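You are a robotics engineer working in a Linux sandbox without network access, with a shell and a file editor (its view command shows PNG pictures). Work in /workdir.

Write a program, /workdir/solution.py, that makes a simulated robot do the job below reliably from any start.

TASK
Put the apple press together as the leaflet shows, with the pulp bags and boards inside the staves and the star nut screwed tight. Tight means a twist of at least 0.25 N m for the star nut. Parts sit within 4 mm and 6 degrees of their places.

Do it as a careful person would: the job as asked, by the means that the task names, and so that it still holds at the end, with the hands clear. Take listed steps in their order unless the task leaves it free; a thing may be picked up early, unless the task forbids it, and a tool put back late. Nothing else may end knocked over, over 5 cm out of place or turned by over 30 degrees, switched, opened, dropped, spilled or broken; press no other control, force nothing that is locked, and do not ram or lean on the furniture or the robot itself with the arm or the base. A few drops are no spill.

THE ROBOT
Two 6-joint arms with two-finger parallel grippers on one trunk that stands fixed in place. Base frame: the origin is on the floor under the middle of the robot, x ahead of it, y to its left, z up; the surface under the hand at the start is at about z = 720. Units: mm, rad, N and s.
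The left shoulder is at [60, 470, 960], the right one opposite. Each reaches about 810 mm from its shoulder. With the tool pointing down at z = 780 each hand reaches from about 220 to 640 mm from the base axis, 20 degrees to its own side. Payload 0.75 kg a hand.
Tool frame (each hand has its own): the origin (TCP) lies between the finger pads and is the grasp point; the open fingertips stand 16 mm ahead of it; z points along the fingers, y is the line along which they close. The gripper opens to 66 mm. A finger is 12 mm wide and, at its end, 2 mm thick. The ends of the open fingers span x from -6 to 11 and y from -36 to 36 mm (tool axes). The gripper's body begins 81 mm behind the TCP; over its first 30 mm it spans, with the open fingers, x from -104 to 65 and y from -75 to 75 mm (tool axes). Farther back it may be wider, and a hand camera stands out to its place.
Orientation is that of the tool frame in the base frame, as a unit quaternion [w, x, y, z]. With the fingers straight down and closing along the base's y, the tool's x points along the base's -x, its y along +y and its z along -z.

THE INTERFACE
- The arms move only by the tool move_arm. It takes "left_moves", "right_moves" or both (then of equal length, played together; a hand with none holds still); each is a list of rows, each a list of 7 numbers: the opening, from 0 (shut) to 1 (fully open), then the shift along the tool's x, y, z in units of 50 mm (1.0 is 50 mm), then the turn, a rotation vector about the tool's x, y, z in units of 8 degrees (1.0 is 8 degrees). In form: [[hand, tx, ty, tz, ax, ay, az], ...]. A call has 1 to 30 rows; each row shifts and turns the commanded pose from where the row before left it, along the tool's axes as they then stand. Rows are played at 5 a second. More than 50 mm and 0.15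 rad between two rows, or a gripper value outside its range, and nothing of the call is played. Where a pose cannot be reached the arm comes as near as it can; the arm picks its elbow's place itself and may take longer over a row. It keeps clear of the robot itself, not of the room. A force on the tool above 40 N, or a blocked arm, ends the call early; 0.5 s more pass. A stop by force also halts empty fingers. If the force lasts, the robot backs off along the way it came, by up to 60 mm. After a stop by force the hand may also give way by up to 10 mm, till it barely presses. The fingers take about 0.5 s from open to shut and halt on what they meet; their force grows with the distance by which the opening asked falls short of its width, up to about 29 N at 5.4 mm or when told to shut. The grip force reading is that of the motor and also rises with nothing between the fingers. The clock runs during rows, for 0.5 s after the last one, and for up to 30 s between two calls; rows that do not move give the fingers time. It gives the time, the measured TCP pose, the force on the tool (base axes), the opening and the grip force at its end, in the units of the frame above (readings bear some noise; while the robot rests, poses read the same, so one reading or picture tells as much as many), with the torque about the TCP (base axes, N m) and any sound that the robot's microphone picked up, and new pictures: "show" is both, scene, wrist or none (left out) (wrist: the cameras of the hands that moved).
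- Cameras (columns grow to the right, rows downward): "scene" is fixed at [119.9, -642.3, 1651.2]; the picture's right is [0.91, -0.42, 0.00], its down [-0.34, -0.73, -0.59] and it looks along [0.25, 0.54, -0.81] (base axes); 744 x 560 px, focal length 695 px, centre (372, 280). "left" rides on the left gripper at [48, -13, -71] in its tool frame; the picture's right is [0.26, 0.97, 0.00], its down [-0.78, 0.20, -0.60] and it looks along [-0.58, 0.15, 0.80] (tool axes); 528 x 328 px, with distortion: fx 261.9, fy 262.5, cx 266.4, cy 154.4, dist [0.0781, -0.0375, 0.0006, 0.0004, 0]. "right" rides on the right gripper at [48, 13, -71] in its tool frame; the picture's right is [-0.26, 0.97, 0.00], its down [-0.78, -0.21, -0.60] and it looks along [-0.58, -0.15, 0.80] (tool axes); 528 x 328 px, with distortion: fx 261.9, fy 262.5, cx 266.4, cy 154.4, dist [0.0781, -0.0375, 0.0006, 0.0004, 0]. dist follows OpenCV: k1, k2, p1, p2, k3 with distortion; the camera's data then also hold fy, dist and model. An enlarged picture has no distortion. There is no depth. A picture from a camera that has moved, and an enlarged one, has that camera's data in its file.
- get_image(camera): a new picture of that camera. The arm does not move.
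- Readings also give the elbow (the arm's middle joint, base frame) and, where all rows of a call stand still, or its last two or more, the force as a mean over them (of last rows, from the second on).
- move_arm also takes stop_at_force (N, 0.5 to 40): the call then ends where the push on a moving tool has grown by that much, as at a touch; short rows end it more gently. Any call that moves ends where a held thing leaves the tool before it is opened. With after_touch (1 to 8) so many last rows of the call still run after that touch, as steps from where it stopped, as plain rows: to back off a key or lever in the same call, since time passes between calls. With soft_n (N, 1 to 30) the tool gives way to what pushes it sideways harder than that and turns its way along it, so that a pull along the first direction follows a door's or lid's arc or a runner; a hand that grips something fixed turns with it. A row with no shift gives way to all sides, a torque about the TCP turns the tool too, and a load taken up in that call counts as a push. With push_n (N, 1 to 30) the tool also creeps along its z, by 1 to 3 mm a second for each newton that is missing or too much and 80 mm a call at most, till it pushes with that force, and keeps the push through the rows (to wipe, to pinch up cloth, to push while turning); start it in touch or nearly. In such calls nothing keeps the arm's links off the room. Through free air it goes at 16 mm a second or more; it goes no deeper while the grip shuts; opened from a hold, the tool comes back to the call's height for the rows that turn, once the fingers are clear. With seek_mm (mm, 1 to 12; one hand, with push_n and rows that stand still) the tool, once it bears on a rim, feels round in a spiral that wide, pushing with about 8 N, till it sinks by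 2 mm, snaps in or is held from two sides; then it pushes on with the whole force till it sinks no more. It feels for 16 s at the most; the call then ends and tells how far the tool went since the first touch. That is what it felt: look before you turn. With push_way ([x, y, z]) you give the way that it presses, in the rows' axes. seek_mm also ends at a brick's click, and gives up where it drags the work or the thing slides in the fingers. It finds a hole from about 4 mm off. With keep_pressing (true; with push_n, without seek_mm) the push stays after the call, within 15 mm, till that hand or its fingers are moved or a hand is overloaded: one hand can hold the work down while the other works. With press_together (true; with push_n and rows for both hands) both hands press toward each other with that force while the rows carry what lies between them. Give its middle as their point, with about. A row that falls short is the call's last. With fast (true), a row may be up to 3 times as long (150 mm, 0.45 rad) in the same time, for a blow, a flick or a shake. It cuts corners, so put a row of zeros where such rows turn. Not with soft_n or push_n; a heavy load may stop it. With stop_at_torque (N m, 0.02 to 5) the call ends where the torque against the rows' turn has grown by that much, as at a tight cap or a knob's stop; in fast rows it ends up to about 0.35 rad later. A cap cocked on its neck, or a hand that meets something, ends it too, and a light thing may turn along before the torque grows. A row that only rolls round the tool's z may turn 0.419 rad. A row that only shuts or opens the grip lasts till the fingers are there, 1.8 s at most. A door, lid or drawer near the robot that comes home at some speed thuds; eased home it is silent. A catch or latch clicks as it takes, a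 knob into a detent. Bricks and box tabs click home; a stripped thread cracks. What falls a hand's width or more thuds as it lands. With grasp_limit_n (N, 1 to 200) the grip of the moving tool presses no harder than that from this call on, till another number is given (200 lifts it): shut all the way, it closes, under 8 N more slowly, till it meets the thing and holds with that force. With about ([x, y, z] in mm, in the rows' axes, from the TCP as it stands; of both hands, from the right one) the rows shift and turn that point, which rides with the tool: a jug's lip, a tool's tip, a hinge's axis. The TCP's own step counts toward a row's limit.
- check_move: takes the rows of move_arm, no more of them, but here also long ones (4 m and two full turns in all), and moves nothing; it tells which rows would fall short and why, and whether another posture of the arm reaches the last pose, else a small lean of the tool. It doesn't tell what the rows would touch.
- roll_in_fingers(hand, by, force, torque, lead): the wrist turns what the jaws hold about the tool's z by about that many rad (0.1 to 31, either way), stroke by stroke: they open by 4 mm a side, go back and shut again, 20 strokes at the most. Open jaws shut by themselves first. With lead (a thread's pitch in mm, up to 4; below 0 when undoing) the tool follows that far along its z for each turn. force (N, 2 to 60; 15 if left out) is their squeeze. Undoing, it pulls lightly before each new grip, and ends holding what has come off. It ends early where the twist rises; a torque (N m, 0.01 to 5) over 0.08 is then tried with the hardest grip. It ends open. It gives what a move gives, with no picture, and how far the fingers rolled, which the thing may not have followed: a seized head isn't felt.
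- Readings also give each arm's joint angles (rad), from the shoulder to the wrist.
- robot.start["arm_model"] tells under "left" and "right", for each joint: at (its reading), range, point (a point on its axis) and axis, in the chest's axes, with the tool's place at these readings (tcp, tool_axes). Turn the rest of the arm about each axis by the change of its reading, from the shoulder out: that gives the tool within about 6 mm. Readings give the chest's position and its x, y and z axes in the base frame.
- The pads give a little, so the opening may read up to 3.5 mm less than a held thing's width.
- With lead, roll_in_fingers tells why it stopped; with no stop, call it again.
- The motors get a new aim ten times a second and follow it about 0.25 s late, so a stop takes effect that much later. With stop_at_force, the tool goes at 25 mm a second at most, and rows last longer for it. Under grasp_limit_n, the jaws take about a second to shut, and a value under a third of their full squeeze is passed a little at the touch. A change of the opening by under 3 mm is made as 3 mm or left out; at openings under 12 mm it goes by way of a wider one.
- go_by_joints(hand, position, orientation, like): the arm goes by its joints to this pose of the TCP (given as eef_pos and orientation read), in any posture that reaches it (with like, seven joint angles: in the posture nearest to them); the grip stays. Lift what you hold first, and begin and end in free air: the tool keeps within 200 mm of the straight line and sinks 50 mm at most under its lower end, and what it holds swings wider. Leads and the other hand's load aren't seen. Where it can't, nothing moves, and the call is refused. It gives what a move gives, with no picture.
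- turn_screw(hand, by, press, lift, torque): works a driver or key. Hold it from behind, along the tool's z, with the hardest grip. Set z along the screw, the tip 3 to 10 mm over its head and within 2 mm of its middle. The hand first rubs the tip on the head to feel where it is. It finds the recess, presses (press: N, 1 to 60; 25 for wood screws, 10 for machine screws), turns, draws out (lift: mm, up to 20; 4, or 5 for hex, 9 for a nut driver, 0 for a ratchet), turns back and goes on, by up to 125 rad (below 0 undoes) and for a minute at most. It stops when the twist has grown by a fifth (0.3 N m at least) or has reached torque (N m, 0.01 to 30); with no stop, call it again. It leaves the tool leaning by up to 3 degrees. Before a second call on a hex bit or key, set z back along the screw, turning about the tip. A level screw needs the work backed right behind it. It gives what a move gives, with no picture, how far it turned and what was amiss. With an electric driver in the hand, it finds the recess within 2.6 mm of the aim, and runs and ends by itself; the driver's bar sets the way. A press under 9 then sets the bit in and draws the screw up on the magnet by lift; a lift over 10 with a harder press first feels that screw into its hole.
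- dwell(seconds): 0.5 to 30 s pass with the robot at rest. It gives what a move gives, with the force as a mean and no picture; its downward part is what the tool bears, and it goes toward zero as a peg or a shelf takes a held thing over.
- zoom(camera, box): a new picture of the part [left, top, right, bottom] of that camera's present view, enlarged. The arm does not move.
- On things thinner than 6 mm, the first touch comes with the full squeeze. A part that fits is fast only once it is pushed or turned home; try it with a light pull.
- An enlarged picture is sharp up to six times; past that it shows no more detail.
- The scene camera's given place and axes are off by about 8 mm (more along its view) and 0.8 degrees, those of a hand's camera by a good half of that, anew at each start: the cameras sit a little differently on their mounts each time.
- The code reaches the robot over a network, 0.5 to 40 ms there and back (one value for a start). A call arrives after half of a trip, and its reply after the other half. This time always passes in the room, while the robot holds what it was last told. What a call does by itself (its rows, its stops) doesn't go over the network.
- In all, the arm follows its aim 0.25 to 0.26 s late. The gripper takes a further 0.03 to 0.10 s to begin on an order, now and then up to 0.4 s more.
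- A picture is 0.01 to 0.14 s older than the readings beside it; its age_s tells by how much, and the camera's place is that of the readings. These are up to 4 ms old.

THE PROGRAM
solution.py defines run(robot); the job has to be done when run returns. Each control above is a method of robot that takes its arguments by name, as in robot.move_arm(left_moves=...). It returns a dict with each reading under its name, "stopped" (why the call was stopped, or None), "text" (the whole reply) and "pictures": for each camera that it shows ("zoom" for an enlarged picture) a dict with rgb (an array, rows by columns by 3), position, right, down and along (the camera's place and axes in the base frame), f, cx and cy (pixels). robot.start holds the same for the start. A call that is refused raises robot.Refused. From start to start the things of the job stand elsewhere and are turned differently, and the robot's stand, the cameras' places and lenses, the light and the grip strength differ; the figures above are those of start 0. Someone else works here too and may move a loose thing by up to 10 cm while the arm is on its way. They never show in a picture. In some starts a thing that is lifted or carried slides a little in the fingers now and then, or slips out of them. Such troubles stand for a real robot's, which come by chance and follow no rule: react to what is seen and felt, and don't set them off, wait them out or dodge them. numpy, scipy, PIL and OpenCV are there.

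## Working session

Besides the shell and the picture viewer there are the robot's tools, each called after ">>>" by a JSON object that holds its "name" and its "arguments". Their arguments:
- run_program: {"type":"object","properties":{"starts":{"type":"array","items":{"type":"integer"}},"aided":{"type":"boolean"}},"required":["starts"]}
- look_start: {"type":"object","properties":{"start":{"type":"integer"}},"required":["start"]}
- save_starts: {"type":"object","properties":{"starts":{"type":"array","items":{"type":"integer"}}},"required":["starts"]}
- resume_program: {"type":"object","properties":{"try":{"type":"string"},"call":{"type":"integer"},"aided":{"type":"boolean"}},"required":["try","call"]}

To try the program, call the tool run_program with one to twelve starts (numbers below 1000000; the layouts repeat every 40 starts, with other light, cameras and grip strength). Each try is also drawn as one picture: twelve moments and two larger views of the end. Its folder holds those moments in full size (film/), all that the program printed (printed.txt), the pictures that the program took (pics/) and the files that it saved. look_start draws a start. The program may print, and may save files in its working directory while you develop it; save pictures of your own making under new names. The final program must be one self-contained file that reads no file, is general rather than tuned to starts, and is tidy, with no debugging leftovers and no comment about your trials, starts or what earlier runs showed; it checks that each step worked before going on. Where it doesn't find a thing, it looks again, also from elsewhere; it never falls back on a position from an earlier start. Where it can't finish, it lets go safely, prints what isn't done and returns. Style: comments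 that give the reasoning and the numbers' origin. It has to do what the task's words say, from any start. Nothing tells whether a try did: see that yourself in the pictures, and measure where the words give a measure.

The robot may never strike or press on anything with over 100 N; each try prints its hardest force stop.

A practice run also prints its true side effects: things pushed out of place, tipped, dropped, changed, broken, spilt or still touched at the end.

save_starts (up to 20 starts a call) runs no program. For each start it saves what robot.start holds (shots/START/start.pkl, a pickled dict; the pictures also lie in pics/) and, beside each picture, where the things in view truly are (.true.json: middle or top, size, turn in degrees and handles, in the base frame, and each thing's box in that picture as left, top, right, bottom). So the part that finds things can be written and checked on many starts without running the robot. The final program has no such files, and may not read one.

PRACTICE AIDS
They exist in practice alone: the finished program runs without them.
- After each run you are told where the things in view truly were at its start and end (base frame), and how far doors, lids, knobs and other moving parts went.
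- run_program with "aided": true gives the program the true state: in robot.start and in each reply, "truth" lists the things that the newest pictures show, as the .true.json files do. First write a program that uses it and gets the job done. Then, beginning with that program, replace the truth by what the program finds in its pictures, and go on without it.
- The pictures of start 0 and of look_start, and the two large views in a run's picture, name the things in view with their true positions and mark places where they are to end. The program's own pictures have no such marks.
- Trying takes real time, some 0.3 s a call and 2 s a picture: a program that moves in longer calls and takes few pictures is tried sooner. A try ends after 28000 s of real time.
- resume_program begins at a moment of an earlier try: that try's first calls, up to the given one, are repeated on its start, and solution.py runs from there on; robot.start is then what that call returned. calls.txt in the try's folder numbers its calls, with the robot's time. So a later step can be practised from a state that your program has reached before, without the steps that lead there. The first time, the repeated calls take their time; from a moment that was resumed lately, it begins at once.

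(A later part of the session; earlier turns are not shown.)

View /workdir/runs/070_start39/film.png

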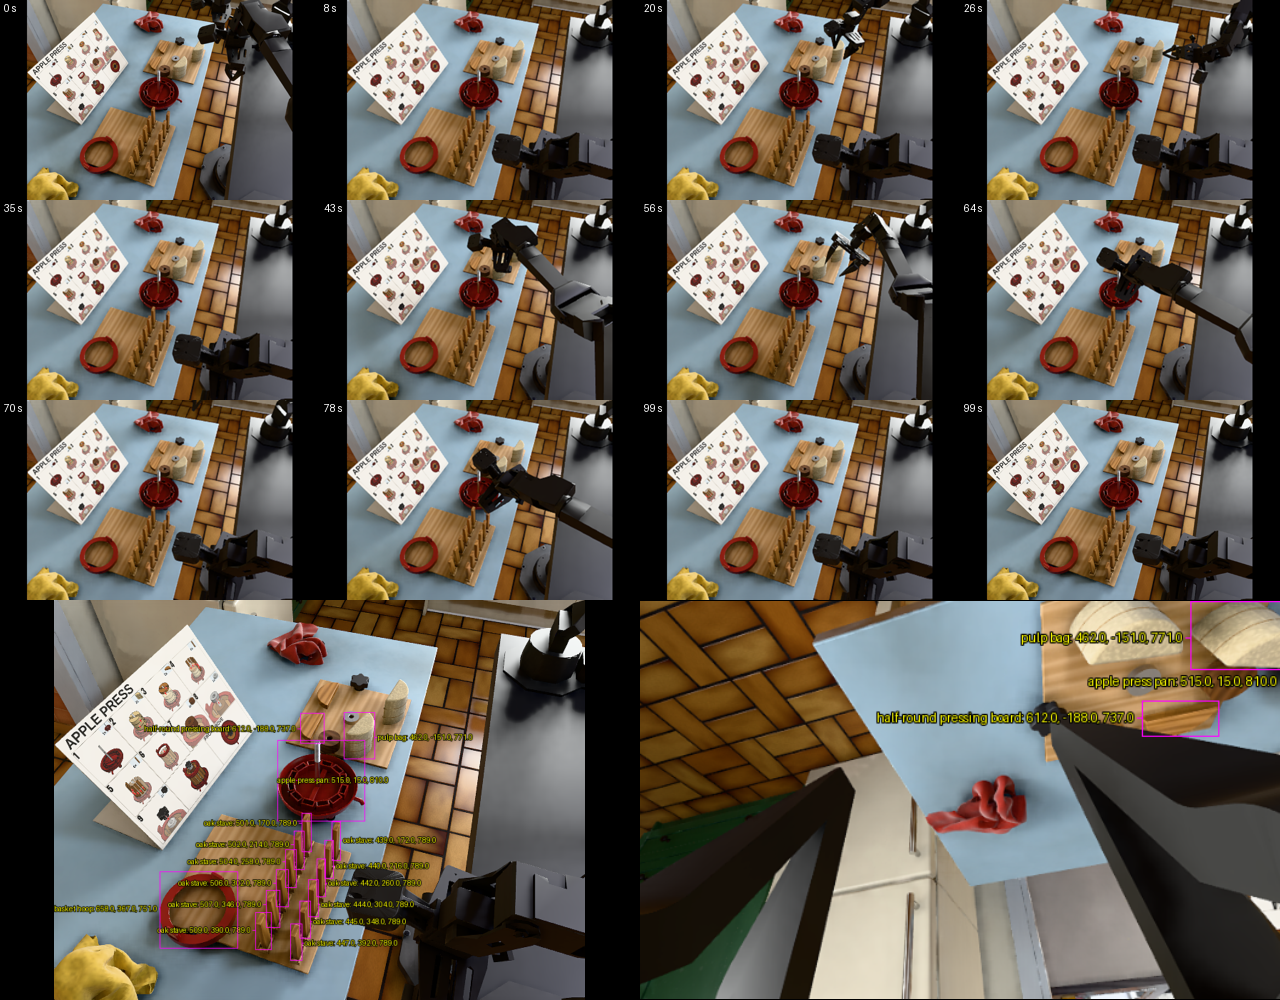

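View /workdir/runs/070_start33/film.png

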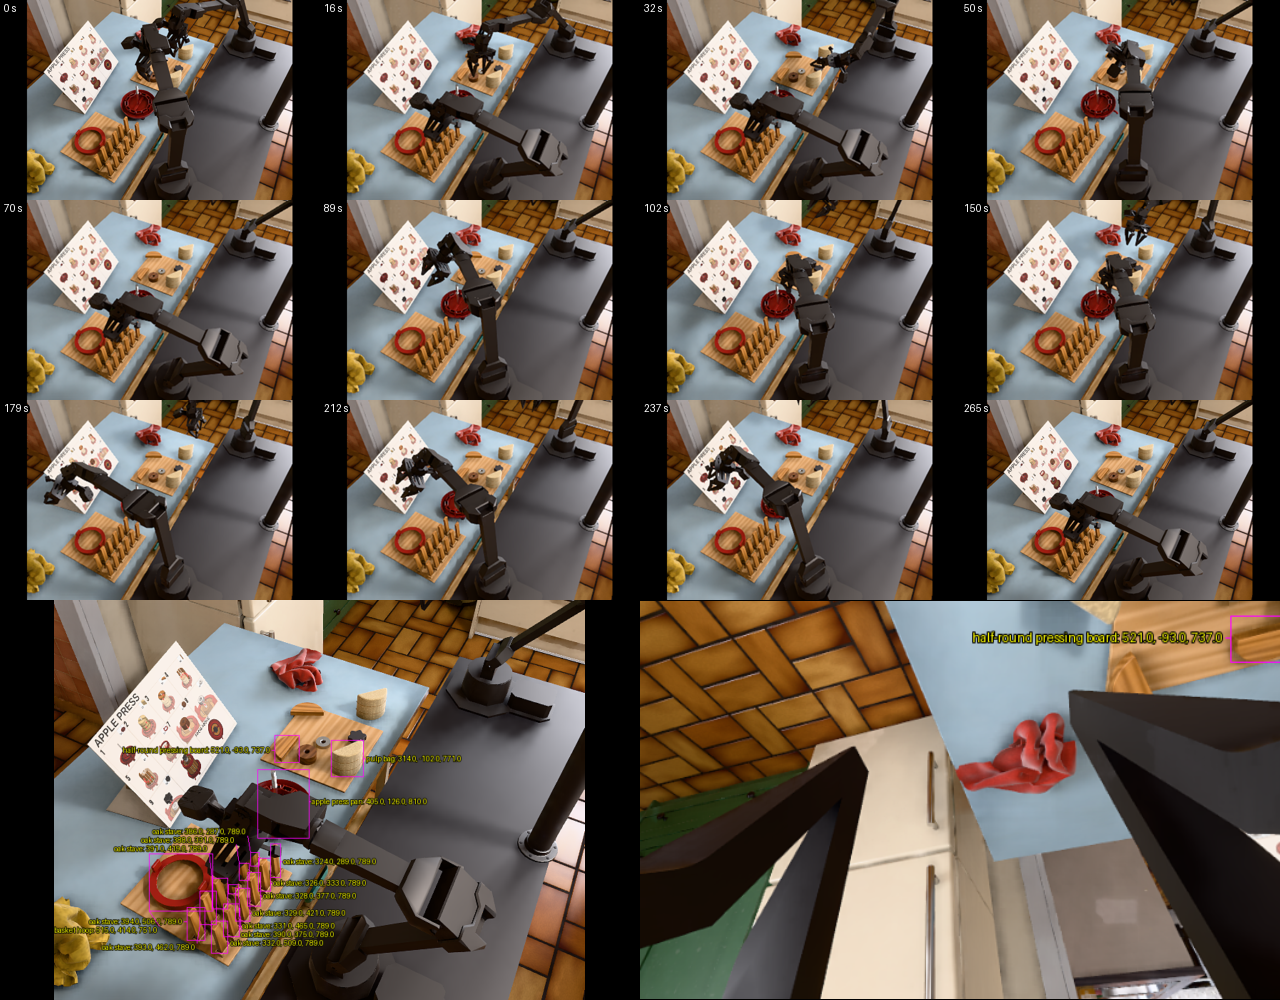

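View /workdir/runs/070_start30/film.png

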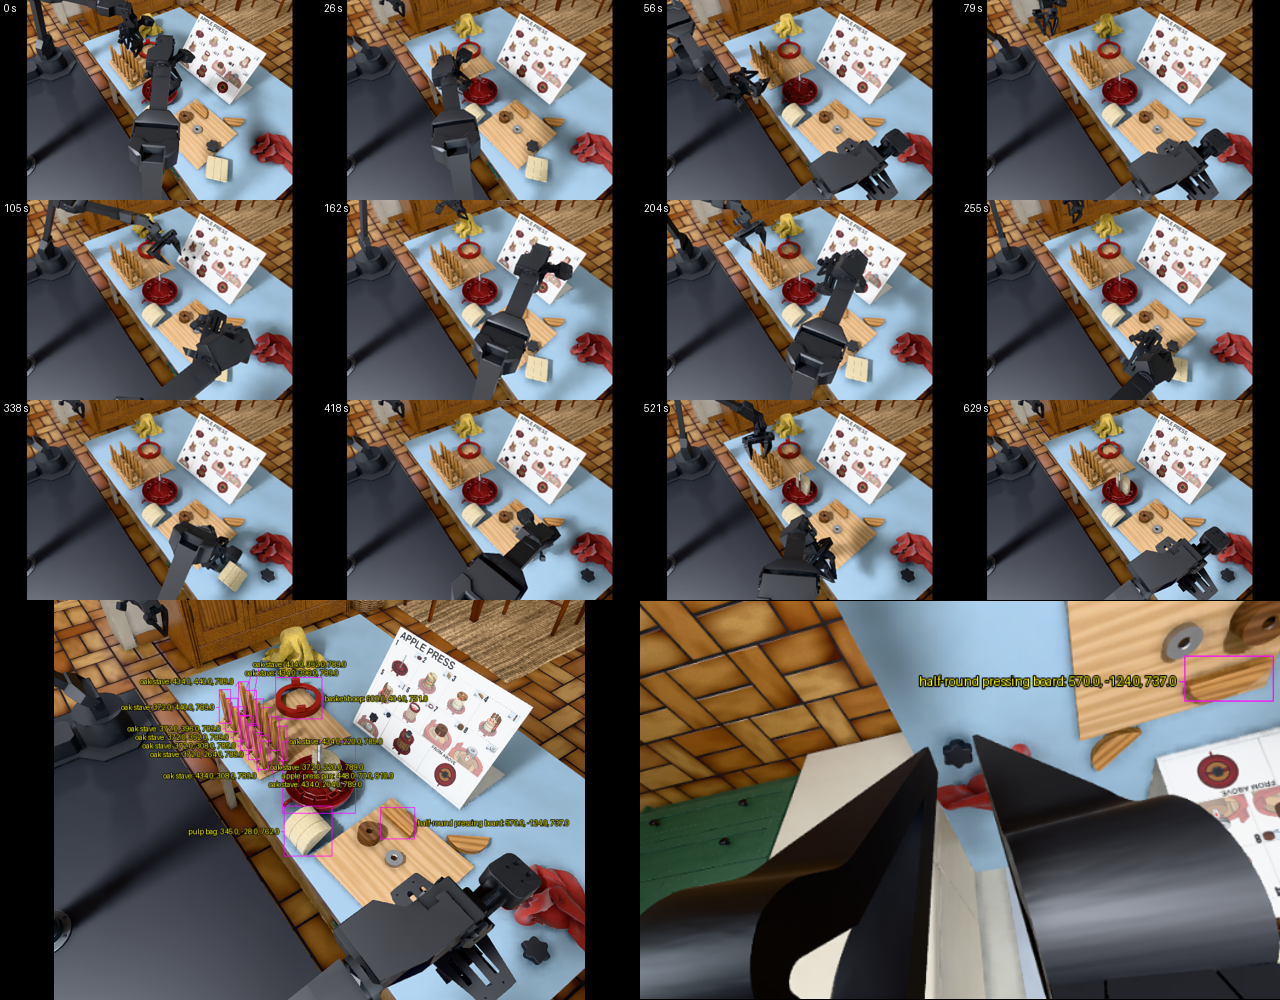

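View /workdir/runs/070_start34/film.png

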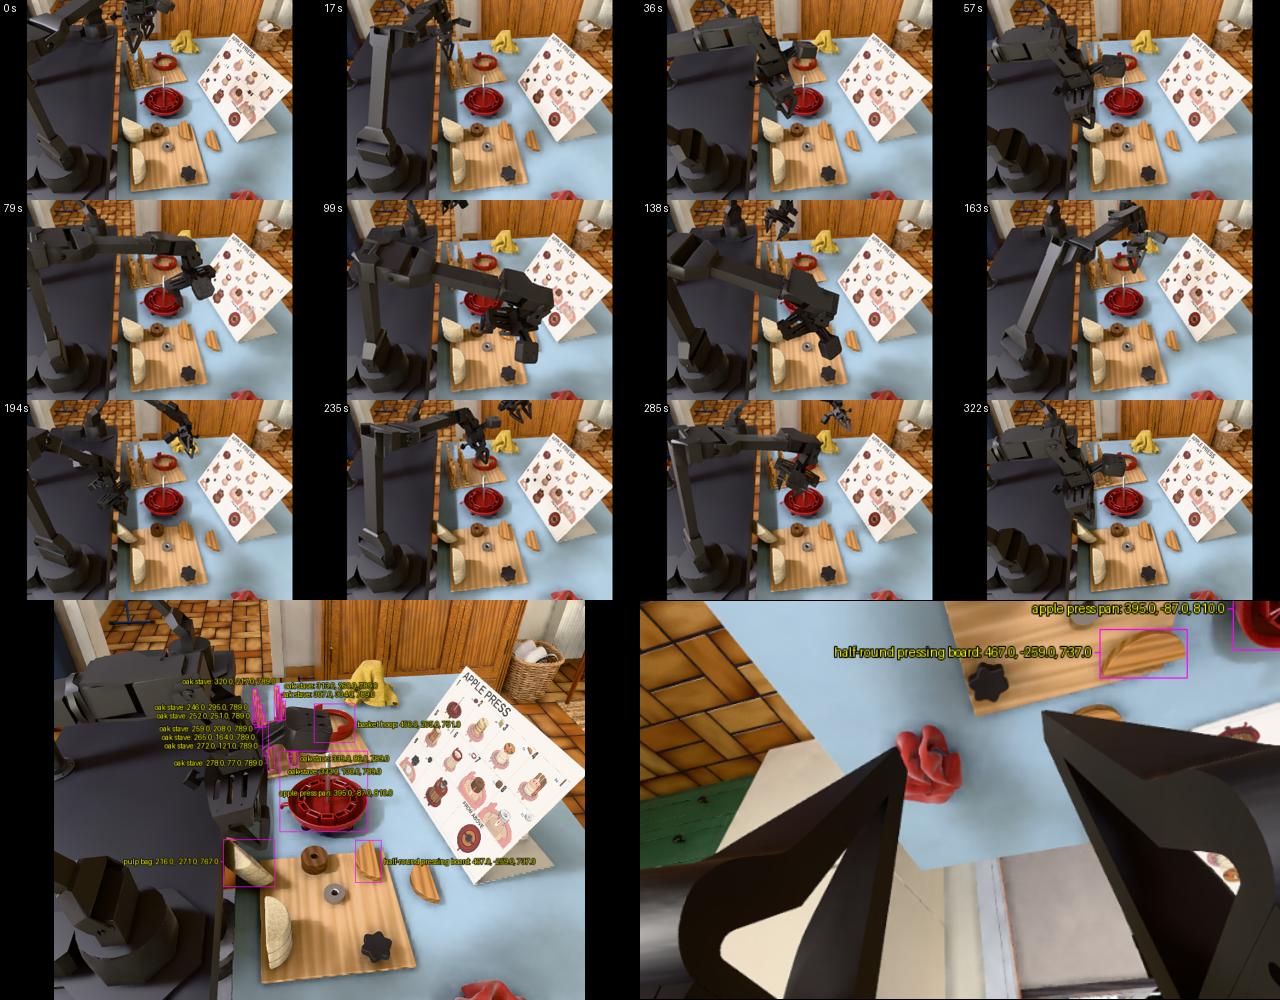

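View /workdir/runs/070_start37/film.png

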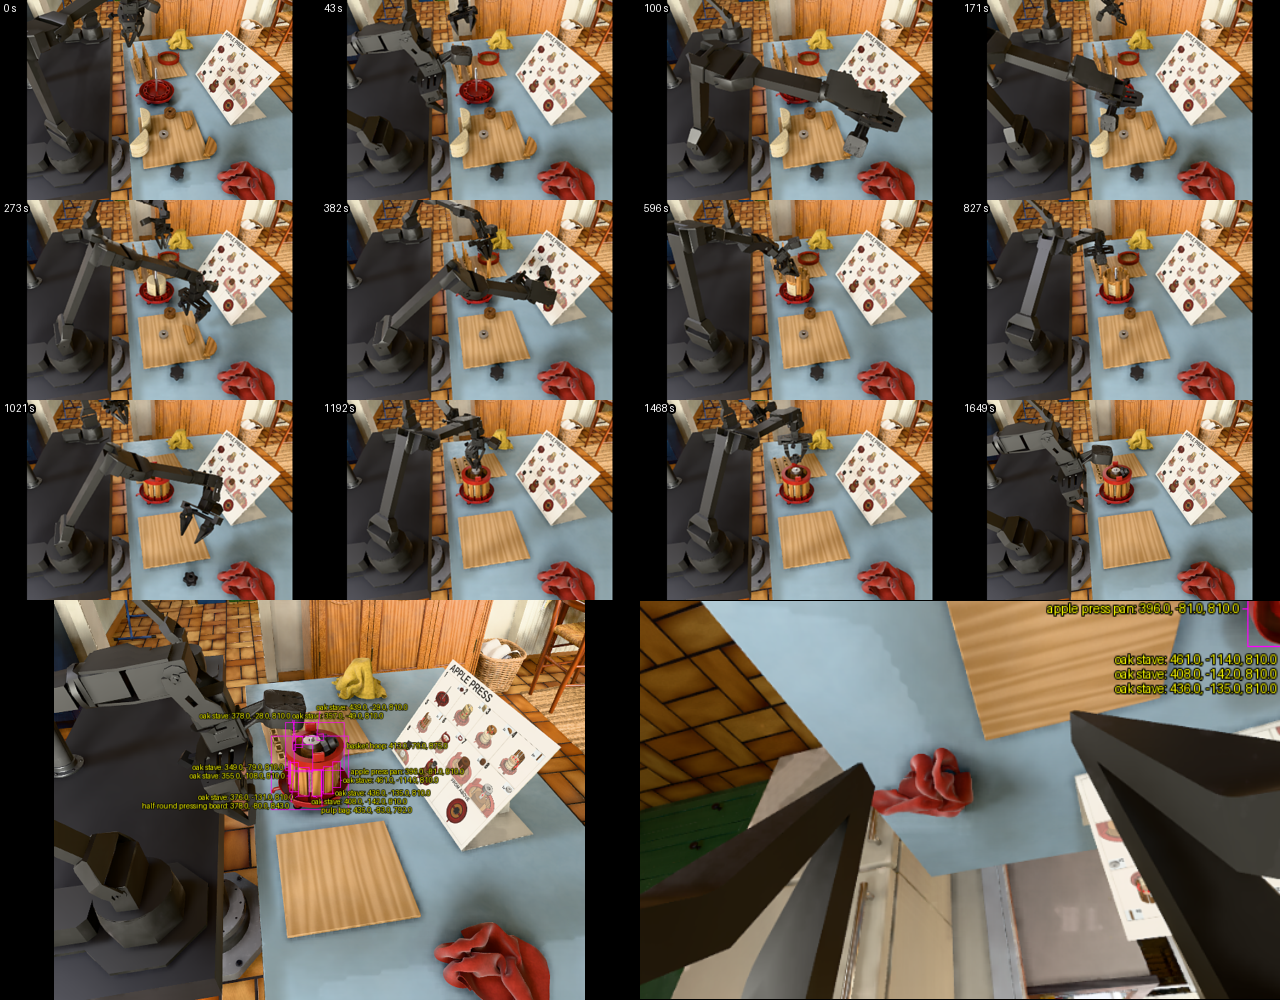

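```bash
cd /workdir; ls; wc -l src/*.py; cat src/p72_survey.py
```

```text
dev
pics
runs
shots
solution.py
src
start0
   114 src/p10_geometry.py
   165 src/p15_bodies.py
    73 src/p20_kinematics.py
   127 src/p30_shapes.py
   132 src/p40_belief.py
   302 src/p45_pictures.py
   241 src/p50_arm.py
   171 src/p60_cell.py
    71 src/p65_search.py
   195 src/p70_grasps.py
   426 src/p72_survey.py
   204 src/p74_plans.py
   291 src/p75_hands.py
   252 src/p80_shoves.py
   289 src/p90_job.py
  3053 total


# ------------------------------------------------------------------ survey

WORK_AREA = np.array([170, 780, -680, 600])     # x from, to, y from, to: the table as far as an arm reaches
TILE = 10.0             # the table is mapped in squares of this size
TILES = np.array([[(x, y, TABLE) for y in np.arange(*WORK_AREA[2:], TILE)] for x in np.arange(*WORK_AREA[:2], TILE)])
# Round the rim and on the spindle's top; a camera that has these in view sees the whole pan.
PAN_POINTS = np.r_[ring(circle(92, 16), 46), [[0, 0, SPINDLE_TOP]]]
SPOUT_POINTS = np.array([[0, -99, 30], [0, -104, 28], [0, -109, 24]])
PAN_DOUBT = spread((25, 25, 0.3), (0.03, 0.03, 5))      # it stands flat on the table
LIKE_ENOUGH = 0.33      # close up, parts come to a likeness of 0.45 to 0.8, and grain and shadows to under 0.25
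SURE = 1.06             # in two views at once, likeness and share of edges add up to over 1.1 for parts, else under 1


def around(point, *reach):
    """The part of the work area within so many mm of a point: one number, or one for each of its four bounds."""
    bounds = point[[0, 0, 1, 1]] + np.multiply(reach, [-1, 1, -1, 1])
    return np.clip(bounds, WORK_AREA[[0, 0, 2, 2]], WORK_AREA[[1, 1, 3, 3]])


def samples(thing, T=None):
    """Some points all over a thing's surface, a little outside it; of the pan, those that parts do not cover."""
    if thing.kind is PAN:
        return apply(thing.T, PAN_POINTS)
    mesh = thing.kind.mesh
    some = slice(None, None, len(mesh.points) // 40 + 1)
    return apply(thing.T if T is None else T, mesh.points[some] + 0.5 * mesh.outward[some])


class Survey(Cell):
    """Finding the pan, calibrating on it, and finding everything else."""

    def __init__(self, robot):
        super().__init__(robot)
        self.pan = None
        self.sighted = {}                           # each camera's pose when it was last corrected by the pan
        self.bare = np.zeros(TILES.shape[:2])       # above 0 where the table was seen with nothing on it
        self.probe = Thing(self.belief, PAN, np.eye(4), spread(1, 1))      # stands in for candidates

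    def nearest_arm(self, point):
        return min(self.arms, key=lambda arm: np.linalg.norm(point - shoulder(arm.sign)))

    def weigh(self, kind, T, doubt, pictures):
        """Fit a candidate: its likeness and its pose."""
        self.probe.kind = kind
        self.probe.put(T, doubt)
        fit = Fit(self.probe, pictures, self.bodies())
        return fit.likeness, fit.T

    # The pan is the landmark for everything else.

    def find_pan(self):
        for arm in sorted(self.arms, key=lambda a: abs(a.tool[1, 3])):
            self.go(arm, HOME)
        for x, y in ((430, -30), (430, -30), (400, -220), (400, 160), (560, -30)):
            arm = self.arms[y < 0] if abs(y) > 100 else self.arms[self.random.integers(2)]
            q = self.viewpoint(arm, np.array([[x, y, TABLE + 40]]), (380, 430), (62, 88))
            if q is not None:
                self.go(arm, q)
                pictures = [self.picture(arm.camera)]
                weighed = [self.weigh(PAN, T, spread((6, 6, 0.3), (0.03, 0.03, 8)), pictures)
                           for T in search(PAN, pictures, WORK_AREA, TABLE, 5)]
                value, T = max(weighed, key=lambda w: w[0], default=(0, None))
                if value > LIKE_ENOUGH:
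                    self.pan = self.add(PAN, shift(*T[:2, 3], TABLE) @ turn(Z, heading(T)), PAN_DOUBT)
                    return
        raise Stuck("the pan was not found")

    def calibrate(self):
        """Show the pan to each hand's camera from all sorts of postures."""
        views = []
        for arm in sorted(self.arms, key=lambda a: -effort(a.q, HOME)):
            been = [arm.q]

            def sameness(_, q):
                distance = np.min([np.linalg.norm((q - b) * [2, 2, 2, 1, 1.5, 0.7], axis=1) for b in been], 0)
                return -2.5 * np.minimum(distance, 1.8)

            for elevation in ((65, 88), (50, 70), (30, 50), (55, 80), (30, 50), (40, 60)):
                points = samples(self.pan)
                q = self.viewpoint(arm, points, (240, 380), elevation, sameness, 0.75)
                if q is not None:
                    self.go(arm, q)
                    been.append(q)
                    views.append((self.picture(arm.camera, points, 35), [a.reading for a in self.arms]))
                    self.sight_pan(views[-1][0])
            self.go(arm, HOME)
        # The first fits began degrees off, where errors do not add up linearly.  So all are done again.
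        now = [a.reading for a in self.arms]
        for owner in self.arms + [a.camera for a in self.arms]:
            self.belief.restart(owner.block, np.diag(owner.doubt ** 2))
        self.pan.put(self.pan.T, PAN_DOUBT)
        good = []
        for picture, readings in views + [(None, now)]:
            for arm, reading in zip(self.arms, readings):
                arm.arrive(reading)
            if picture and self.sight_pan(picture):
                good.append(picture.freeze())
        if any(sum(p.camera is a.camera for p in good) < 3 for a in self.arms):
            raise Stuck("the arms could not be calibrated on the pan")
        self.find_spout(good)
        self.sight_pan(self.picture(self.scene, samples(self.pan), 45))

    def sight_pan(self, picture):
        """Correct a camera and its arm by the pan.  Returns whether the picture shows enough of it."""
        fit = self.fit(self.pan, [picture])
        good = fit.amount > 40 and fit.likeness > 0.3 and fit.surprise < 9
        if good:
            fit.accept()
            self.sighted[picture.camera] = picture.T
        return good

    def find_spout(self, pictures):
        """Turn the pan's frame by whole pockets till its -y is where something red sticks out from the rim."""
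        ways = [self.pan.T @ turn(Z, rad(30 * k)) for k in range(12)]
        red = []
        for T in ways:
            points = apply(T, SPOUT_POINTS)
            red.append(np.mean([0] + [v for p in pictures
                                      for v in p.colour_of(points, "red")[self.outside_pan(p, points)]]))
        order = np.argsort(red)
        if red[order[-1]] < red[order[-2]] + 0.15:
            raise Stuck("the pan's spout was not made out")
        self.pan.relabel(turn(Z, rad(30 * order[-1])))

    def outside_pan(self, picture, points):
        """Which points a picture shows against something else than the pan."""
        eye = picture.T[:3, 3]
        beyond = points + (points - eye) * ((points[:, 2] - TABLE - 10) / (eye[2] - points[:, 2]))[:, None]
        return unhidden(picture, beyond, self.bodies())

    # The loose things.

    def cover(self, region, times):
        """Wide pictures, frozen, that show each place in a region so many times."""
        places = np.stack(np.meshgrid(np.arange(*region[:2], 45.0), np.arange(*region[2:], 45.0), TABLE + 25),
                          -1).reshape(-1, 3)
        places = places[np.linalg.norm(places - self.pan.middle, axis=1) > 110]
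        lacking, pictures, eyes = np.full(len(places), float(times)), [], [np.zeros(3)]
        near = np.linalg.norm(places[:, None] - places, axis=2) < 130

        def sameness(T, _):
            return -np.minimum(np.min([np.linalg.norm(T[:, :3, 3] - e, axis=1) for e in eyes], 0), 150) / 100

        for arm in sorted(self.arms, key=lambda a: -effort(a.q, HOME)):
            mine = np.array([self.nearest_arm(p) is arm for p in places])
            for _ in range(3 * times):
                worst = np.argmax(near @ (lacking * mine))
                if near[worst] @ (lacking * mine) < 5:
                    break
                some = near[worst] & (lacking > 0)
                q = self.viewpoint(arm, places[some], (300, 420), (48, 85), sameness, 0.7)
                if q is None:
                    lacking[some] *= 0.4
                    continue
                self.go(arm, q)
                pictures.append(self.picture(arm.camera))
                self.sight_pan(pictures[-1])
                eyes.append(pictures[-1].freeze().T[:3, 3])
                seen = unhidden(pictures[-1], places, self.bodies()) & (np.linalg.norm(places - eyes[-1], axis=1) < 540)
                lacking = np.maximum(lacking - seen, 0)
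        return pictures

    def candidates(self, kind, pictures, region, count, level=(TABLE + BOARD_TOP) / 2, fallen=False):
        """Places in frozen pictures where a thing of this kind may be, as (likeness, pose), the surest first.

        Unless it may have `fallen`, it stands as it was laid out.
        """
        weighed, fixture = [], kind in (RACK, LEAFLET)
        doubt = spread((6, 6, 0.5), (0.1, 0.1, 2)) if fixture else spread(4, 4)
        for rest in range(len(kind.rests) if fallen else 1):
            for T in search(kind, pictures, region, level, count, rest):
                middle = apply(T, kind.mesh.middle)
                near = [p for p in pictures if unhidden(p, middle[None], self.bodies())[0]]
                near = sorted(near, key=lambda p: np.linalg.norm(p.T[:3, 3] - middle) / p.f)[:4]
                # The table's edge, with the floor behind it, looks much like a strip of oak.
                outside = -np.inf if fixture else self.off_table(middle)
                if near and outside < 2 * TILE:
                    value, T = self.weigh(kind, T, doubt, near)
                    weighed.append((value * (0.7 if len(near) == 1 else 1) * (0.5 if outside > -TILE else 1), T))
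        return sorted(weighed, key=lambda w: -w[0])

    def vacant(self, kind, T):
        """Whether a thing could be at T without lying in another."""
        others = Placed([s for t in self.things if t.kind not in (MAT, TRAY) for s in t.solids()])
        return Placed([(s, T) for s in kind.solids]).gap(others, 0) > -5

    def confirm(self, things, least=SURE):
        """Look closely at each thing from two directions.  Those that prove not to be there are returned."""
        ways = {t: [-Z] for t in things}        # from which it has been looked at
        good = {t: [] for t in things}          # the pictures that show it
        false = []

        def novelty(thing, eyes):
            way = (eyes - thing.middle) / np.linalg.norm(eyes - thing.middle, axis=-1, keepdims=True)
            return np.min([np.linalg.norm(way - old, axis=-1) for old in ways[thing]], 0)

        def note(thing, way, picture):
            ways[thing].append(way)
            good[thing] += [picture.freeze()] if picture else []
            if len(good[thing]) == 2 or len(ways[thing]) - len(good[thing]) > 2:
                pictures = good.pop(thing)
                if len(pictures) < 2 or self.ground(thing, pictures) < least:
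                    false.append(thing)

        while good:
            target = min(good, key=lambda t: min(np.linalg.norm(t.middle - a.tool[:3, 3]) for a in self.arms))
            arm, q = self.nearest_arm(target.middle), None
            for share, far in ((0.9, 320), (0.6, 450)):
                q = q if q is not None else self.viewpoint(
                    arm, samples(target), (190, far), (35, 85),
                    lambda T, _: -4 * np.minimum(novelty(target, T[:, :3, 3]), 0.6), share, but=[target])
            if q is None:
                note(target, Z, None)
                continue
            self.go(arm, q)
            eye = arm.camera.T[:3, 3]
            for thing in list(good):
                bodies = self.bodies(but=[thing]) + self.robot_solids()
                if thing is target or (novelty(thing, eye) > 0.4 and np.linalg.norm(eye - thing.middle) < 400 and
                                       self.in_sight(arm.camera.T, arm.camera, samples(thing), bodies) > 0.9):
                    picture = self.picture(arm.camera, samples(thing), 22)
                    fit = self.fit(thing, [picture])
                    if thing.kind is HOOP and fit.likeness > LIKE_ENOUGH:
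                        self.find_lugs(thing, fit)
                        fit = self.fit(thing, [picture])
                    note(thing, unit(eye - thing.middle), picture if fit.likeness > LIKE_ENOUGH else None)
        return false

    def ground(self, thing, pictures):
        """Fit a thing to these pictures: flat on what is under it, unless some other pose fits clearly better.

        Left free, an outline can slip onto a shadow or an inner edge, which makes it some millimetres too low.
        Returns the fit's likeness plus the share of its edges that were found.
        """
        free = self.fit(thing, pictures)
        merit = free.likeness + free.score
        thing.put(free.T, spread(1.5, 1.5))
        T, (x, y, z) = thing.T, thing.middle
        rest = max((rest @ S for rest, _ in thing.kind.rests for S in GRASPS[thing.kind].symmetries),
                   key=lambda rest: T[2, :3] @ rest[2, :3])
        level = BOARD_TOP if self.on_board(thing.middle[None]) else TABLE
        height = level + apply(rest, thing.kind.mesh.middle)[2]
        R = rot(np.cross(T[:3, :3] @ rest[2, :3], Z)) @ T[:3, :3]
        flat = pose((x, y, height), R) @ shift(*-thing.kind.mesh.middle)
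        corners = apply(flat, thing.kind.mesh.corners)
        # What sticks into a board when laid flat on the table is in truth propped on that board's edge.
        propped = level == TABLE and self.on_board(corners[corners[:, 2] < BOARD_TOP - 2], 3).any()
        if T[2, :3] @ rest[2, :3] > math.cos(rad(15)) and abs(z - height) < 14 and not propped:
            thing.put(flat, spread((4, 4, 0.3), (0.3, 0.3, 3)))
            fit = self.fit(thing, pictures)
            if fit.likeness > free.likeness - 0.08:
                thing.put(fit.T, spread((1.2, 1.2, 0.4), (0.4, 0.4, 1)))
                return max(merit, fit.likeness + fit.score)
            thing.put(T, spread(1.5, 1.5))
        return merit

    def on_board(self, points, inset=0):
        """Which of these points lie over one of the work boards, by at least so many mm."""
        over = np.zeros(len(points), bool)
        for board in self.all_of(MAT) + self.all_of(TRAY):
            corners, at = board.kind.solids[0].corners[:, :2], apply(inv(board.T), points)[:, :2]
            over |= ((at > corners.min(0) + inset) & (at < corners.max(0) - inset)).all(1)
        return over

    def find_lugs(self, hoop, fit):
        """The band fits equally well at any turn and outweighs the lugs, so they are sought by themselves."""
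        lugs, turns = Mesh(*LUGS), np.radians(np.arange(-90, 90, 2.0))
        support = np.zeros(len(turns))
        for picture, d in zip(fit.pictures, fit.delta.reshape(-1, 7)):
            for k, angle in enumerate(turns):
                o = Outline(picture, lugs, moved(fit.start, d) @ turn(Z, angle), picture.robot_solids)
                edges = picture.edges_at(o.uv, direction_bins(o.normals), 2)
                red = picture.colour_at(o.within, "red")
                support[k] += o.weights @ (edges + 0.3 * red) / (o.weights.sum() + 10)
        best = turns[np.argmax(support + 0.02 * (turns == 0))]
        if abs(best) > rad(3):
            hoop.relabel(turn(Z, best))
            hoop.loosen(spread(0, (0, 0, 2)))

    def hunt(self, things, pictures, region, fallen, least=SURE):
        """Find these things in frozen pictures, and make sure of each.  Returns those that were not found."""
        self.things = [t for t in self.things if t not in things]
        counts = Counter(t.kind for t in things)
        places = {kind: [T for value, T in self.candidates(kind, pictures, region, 2 + 3 * n, fallen=fallen)
                         if value > 0.15] for kind, n in counts.items()}
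        missing = list(things)
        for _ in range(6):
            tried = []
            for thing in missing:
                places[thing.kind] = [T for T in places[thing.kind] if self.vacant(thing.kind, T)]
                if places[thing.kind]:
                    thing.put(places[thing.kind].pop(0), spread(4, 4))
                    self.things.append(thing)
                    tried.append(thing)
            if not tried:
                break
            false = self.confirm(tried, least)
            self.things = [t for t in self.things if t not in false]
            missing = [t for t in missing if t not in self.things]
        return missing

    def find_leaflet(self):
        """It stands behind the pan, higher than anything else."""
        x, y = self.pan.T[:2, 3]
        pictures = []
        for arm in self.arms * 2:
            q = self.viewpoint(arm, np.array([[x + 250, y, TABLE + 110]]), (430, 600), (25, 55),
                               lambda T, _: -3 * T[:, 0, 2])
            if q is not None:
                self.go(arm, q)
                pictures.append(self.picture(arm.camera).freeze())
                self.go(arm, HOME)
            if len(pictures) > 1:
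                for value, T in self.candidates(LEAFLET, pictures, (x + 150, x + 480, y - 300, y + 300), 4, TABLE)[:1]:
                    if value > LIKE_ENOUGH:
                        self.add(LEAFLET, T, spread(2, 1))
                        self.unexplored = UNEXPLORED[:1]
                        return
        raise Stuck("the leaflet was not found")

    def best_views(self, pictures, kind, T):
        return sorted(pictures, key=lambda p: -unhidden(p, apply(T, kind.mesh.points[::7])).sum())[:4]

    def find_rack(self, pictures):
        """The staves and the work board that they stand on."""
        def wooden(T):
            points = apply(T, ring(rectangle(100, 200) + [170, 0], 0))
            return np.mean([0] + [v for p in pictures for v in p.colour_of(points, "beech")[unhidden(p, points)]])

        value, T = max(self.candidates(RACK, pictures, WORK_AREA, 4, BOARD_TOP), key=lambda c: c[0], default=(0, None))
        if value > 0.25:
            # Shifted by one socket it would fit nearly as well, so those places are weighed too.
            near = self.best_views(pictures, RACK, T)
            T = max((self.weigh(RACK, T @ shift(x, y), spread((2, 2, 0.5), (0.1, 0.1, 1)), near)
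                     for x, y in ((0, 0), (0, 44), (0, -44), (62, 0), (-62, 0))), key=lambda w: w[0])[1]
            # Its board goes on for 250 mm on one side of the staves.
            T = max((T, T @ turn(Z, math.pi)), key=wooden)
            self.add(TRAY, T, spread(1, 0.5))
            for socket in SOCKETS:
                self.add(STAVE, T @ socket, spread((1.5, 1.5, 1), (1, 1, 2)))

    def square_patch(self):
        """How well (2 at best) and where the table's map shows a gap like the other work board, beyond the pan."""
        y, rack = self.pan.T[1, 3], self.all_of(TRAY)[0].T[1, 3]
        grid, found = np.moveaxis(np.mgrid[-24:25, -24:25] * TILE, 0, -1), []
        for angle in np.radians(np.arange(-44, 46, 2.0)):
            outside = np.abs(grid @ rot(Z * angle)[:2, :2]).max(2) - 135
            within, around = outside < -3, (outside > 3) & (outside < 35)
            pattern = around / around.sum() - within / within.sum()
            match = cv2.filter2D(np.sign(self.bare), -1, pattern, borderType=cv2.BORDER_CONSTANT)
            match *= (TILES[..., 1] - y) * (y - rack) > 0
            found.append((match.max(), pose(TILES.reshape(-1, 3)[match.argmax()]) @ turn(Z, angle)))
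        return max(found, key=lambda f: f[0])

    def find_mat(self, pictures):
        """Its edges are easily mixed up with its grain, so they only refine what the map shows."""
        value, T = self.square_patch()
        if value > 1.1:
            near = self.best_views(pictures, MAT, T)
            self.add(MAT, self.weigh(MAT, T, spread((5, 5, 0.3), (0.1, 0.1, 1.5)), near)[1], spread(2, 1))

    def map_table(self, pictures):
        """Its edges differ from start to start, and there are cloths and other things on it."""
        places = TILES.reshape(-1, 3)
        for picture in pictures:
            votes = unhidden(picture, places, self.bodies()) * (picture.colour_of(places, "blue") - 0.5)
            self.bare += votes.reshape(self.bare.shape)

    def off_table(self, points):
        """How far (mm) points lie outside the table's outline.  The floor out there has the colour of oak."""
        known = [TILES[ndimage.binary_opening(self.bare > 0, iterations=2)]]
        known += [apply(b.T, b.kind.solids[0].corners) for b in self.all_of(MAT) + self.all_of(TRAY) + [self.pan]]
        sides = ConvexHull(np.concatenate(known)[:, :2]).equations
        return (points[..., :2] @ sides[:, :2].T + sides[:, 2]).max(-1)

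    def map_under(self, parts):
        """What these hid of the table is bare as well."""
        table = self.off_table(TILES) < 0
        for part in parts:
            self.bare[table & (np.linalg.norm((TILES - part.middle)[..., :2], axis=2) < part.kind.mesh.radius + 20)] = 1

    def uncluttered(self, points):
        """Which of these points lie over the bare table or a work board."""
        tiles = np.round((points - TILES[0, 0])[:, :2] / TILE).astype(int)
        bare = np.pad(self.bare, 1)[tuple(np.clip(tiles + 1, 0, np.array(self.bare.shape) + 1).T)] > 0
        return bare | self.on_board(points, -TILE)

    def level_under(self, kind, place, rest, overhang=0):
        """The height at which a thing would lie firmly there, on the bare table or a work board, or else None."""
        points = apply(rest, kind.mesh.points)
        shadow = np.mgrid[-1:1:7j, -1:1:7j].reshape(2, -1).T * (np.abs(points).max(0)[:2] + 6)
        shadow, feet = apply(place, ring(shadow, 0)), apply(place, points[points[:, 2] < 1])
        if not self.uncluttered(shadow + overhang * (place[:3, 3] - shadow)).all():
            return None
        if not self.on_board(shadow).any():
            return TABLE
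        # It may stick out over a board's edge, as long as it is borne well past its middle in every direction.
        spans = (feet - feet.mean(0))[:, :2] @ circle(1, 12).T
        borne = spans[self.on_board(feet, 4)].max(0, initial=0) > 0.4 * spans.max(0)
        return BOARD_TOP if borne.all() else None

    def survey(self):
        self.find_pan()
        self.calibrate()
        self.find_leaflet()
        missing = parts = [Thing(self.belief, kind, np.eye(4), spread(1, 1))
                           for kind in (HOOP, BAG, BAG, BLOCK, NUT, WASHER, BOARD, BOARD)]
        # The parts are laid out within an arm's length of the pan; failing that, the whole table is searched.
        for region, desperate in ((around(self.pan.middle, 220, 200, 480, 440), False), (WORK_AREA, False),
                                  (WORK_AREA, True)):
            pictures = self.cover(region, 3)
            if not self.all_of(TRAY):
                self.find_rack(pictures)
            self.map_table(pictures)
            if self.all_of(TRAY) and not self.all_of(MAT):
                self.find_mat(pictures)
            if self.all_of(MAT):
                missing = self.hunt(missing, pictures, WORK_AREA, desperate, 0 if desperate else SURE)
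            if not missing:
                self.map_under(parts)
                self.unexplored = []
                return
        lost = [t.kind.name for t in missing] + [k.name for k in (TRAY, MAT) if not self.all_of(k)]
        raise Stuck("not found: " + ", ".join(lost))
```

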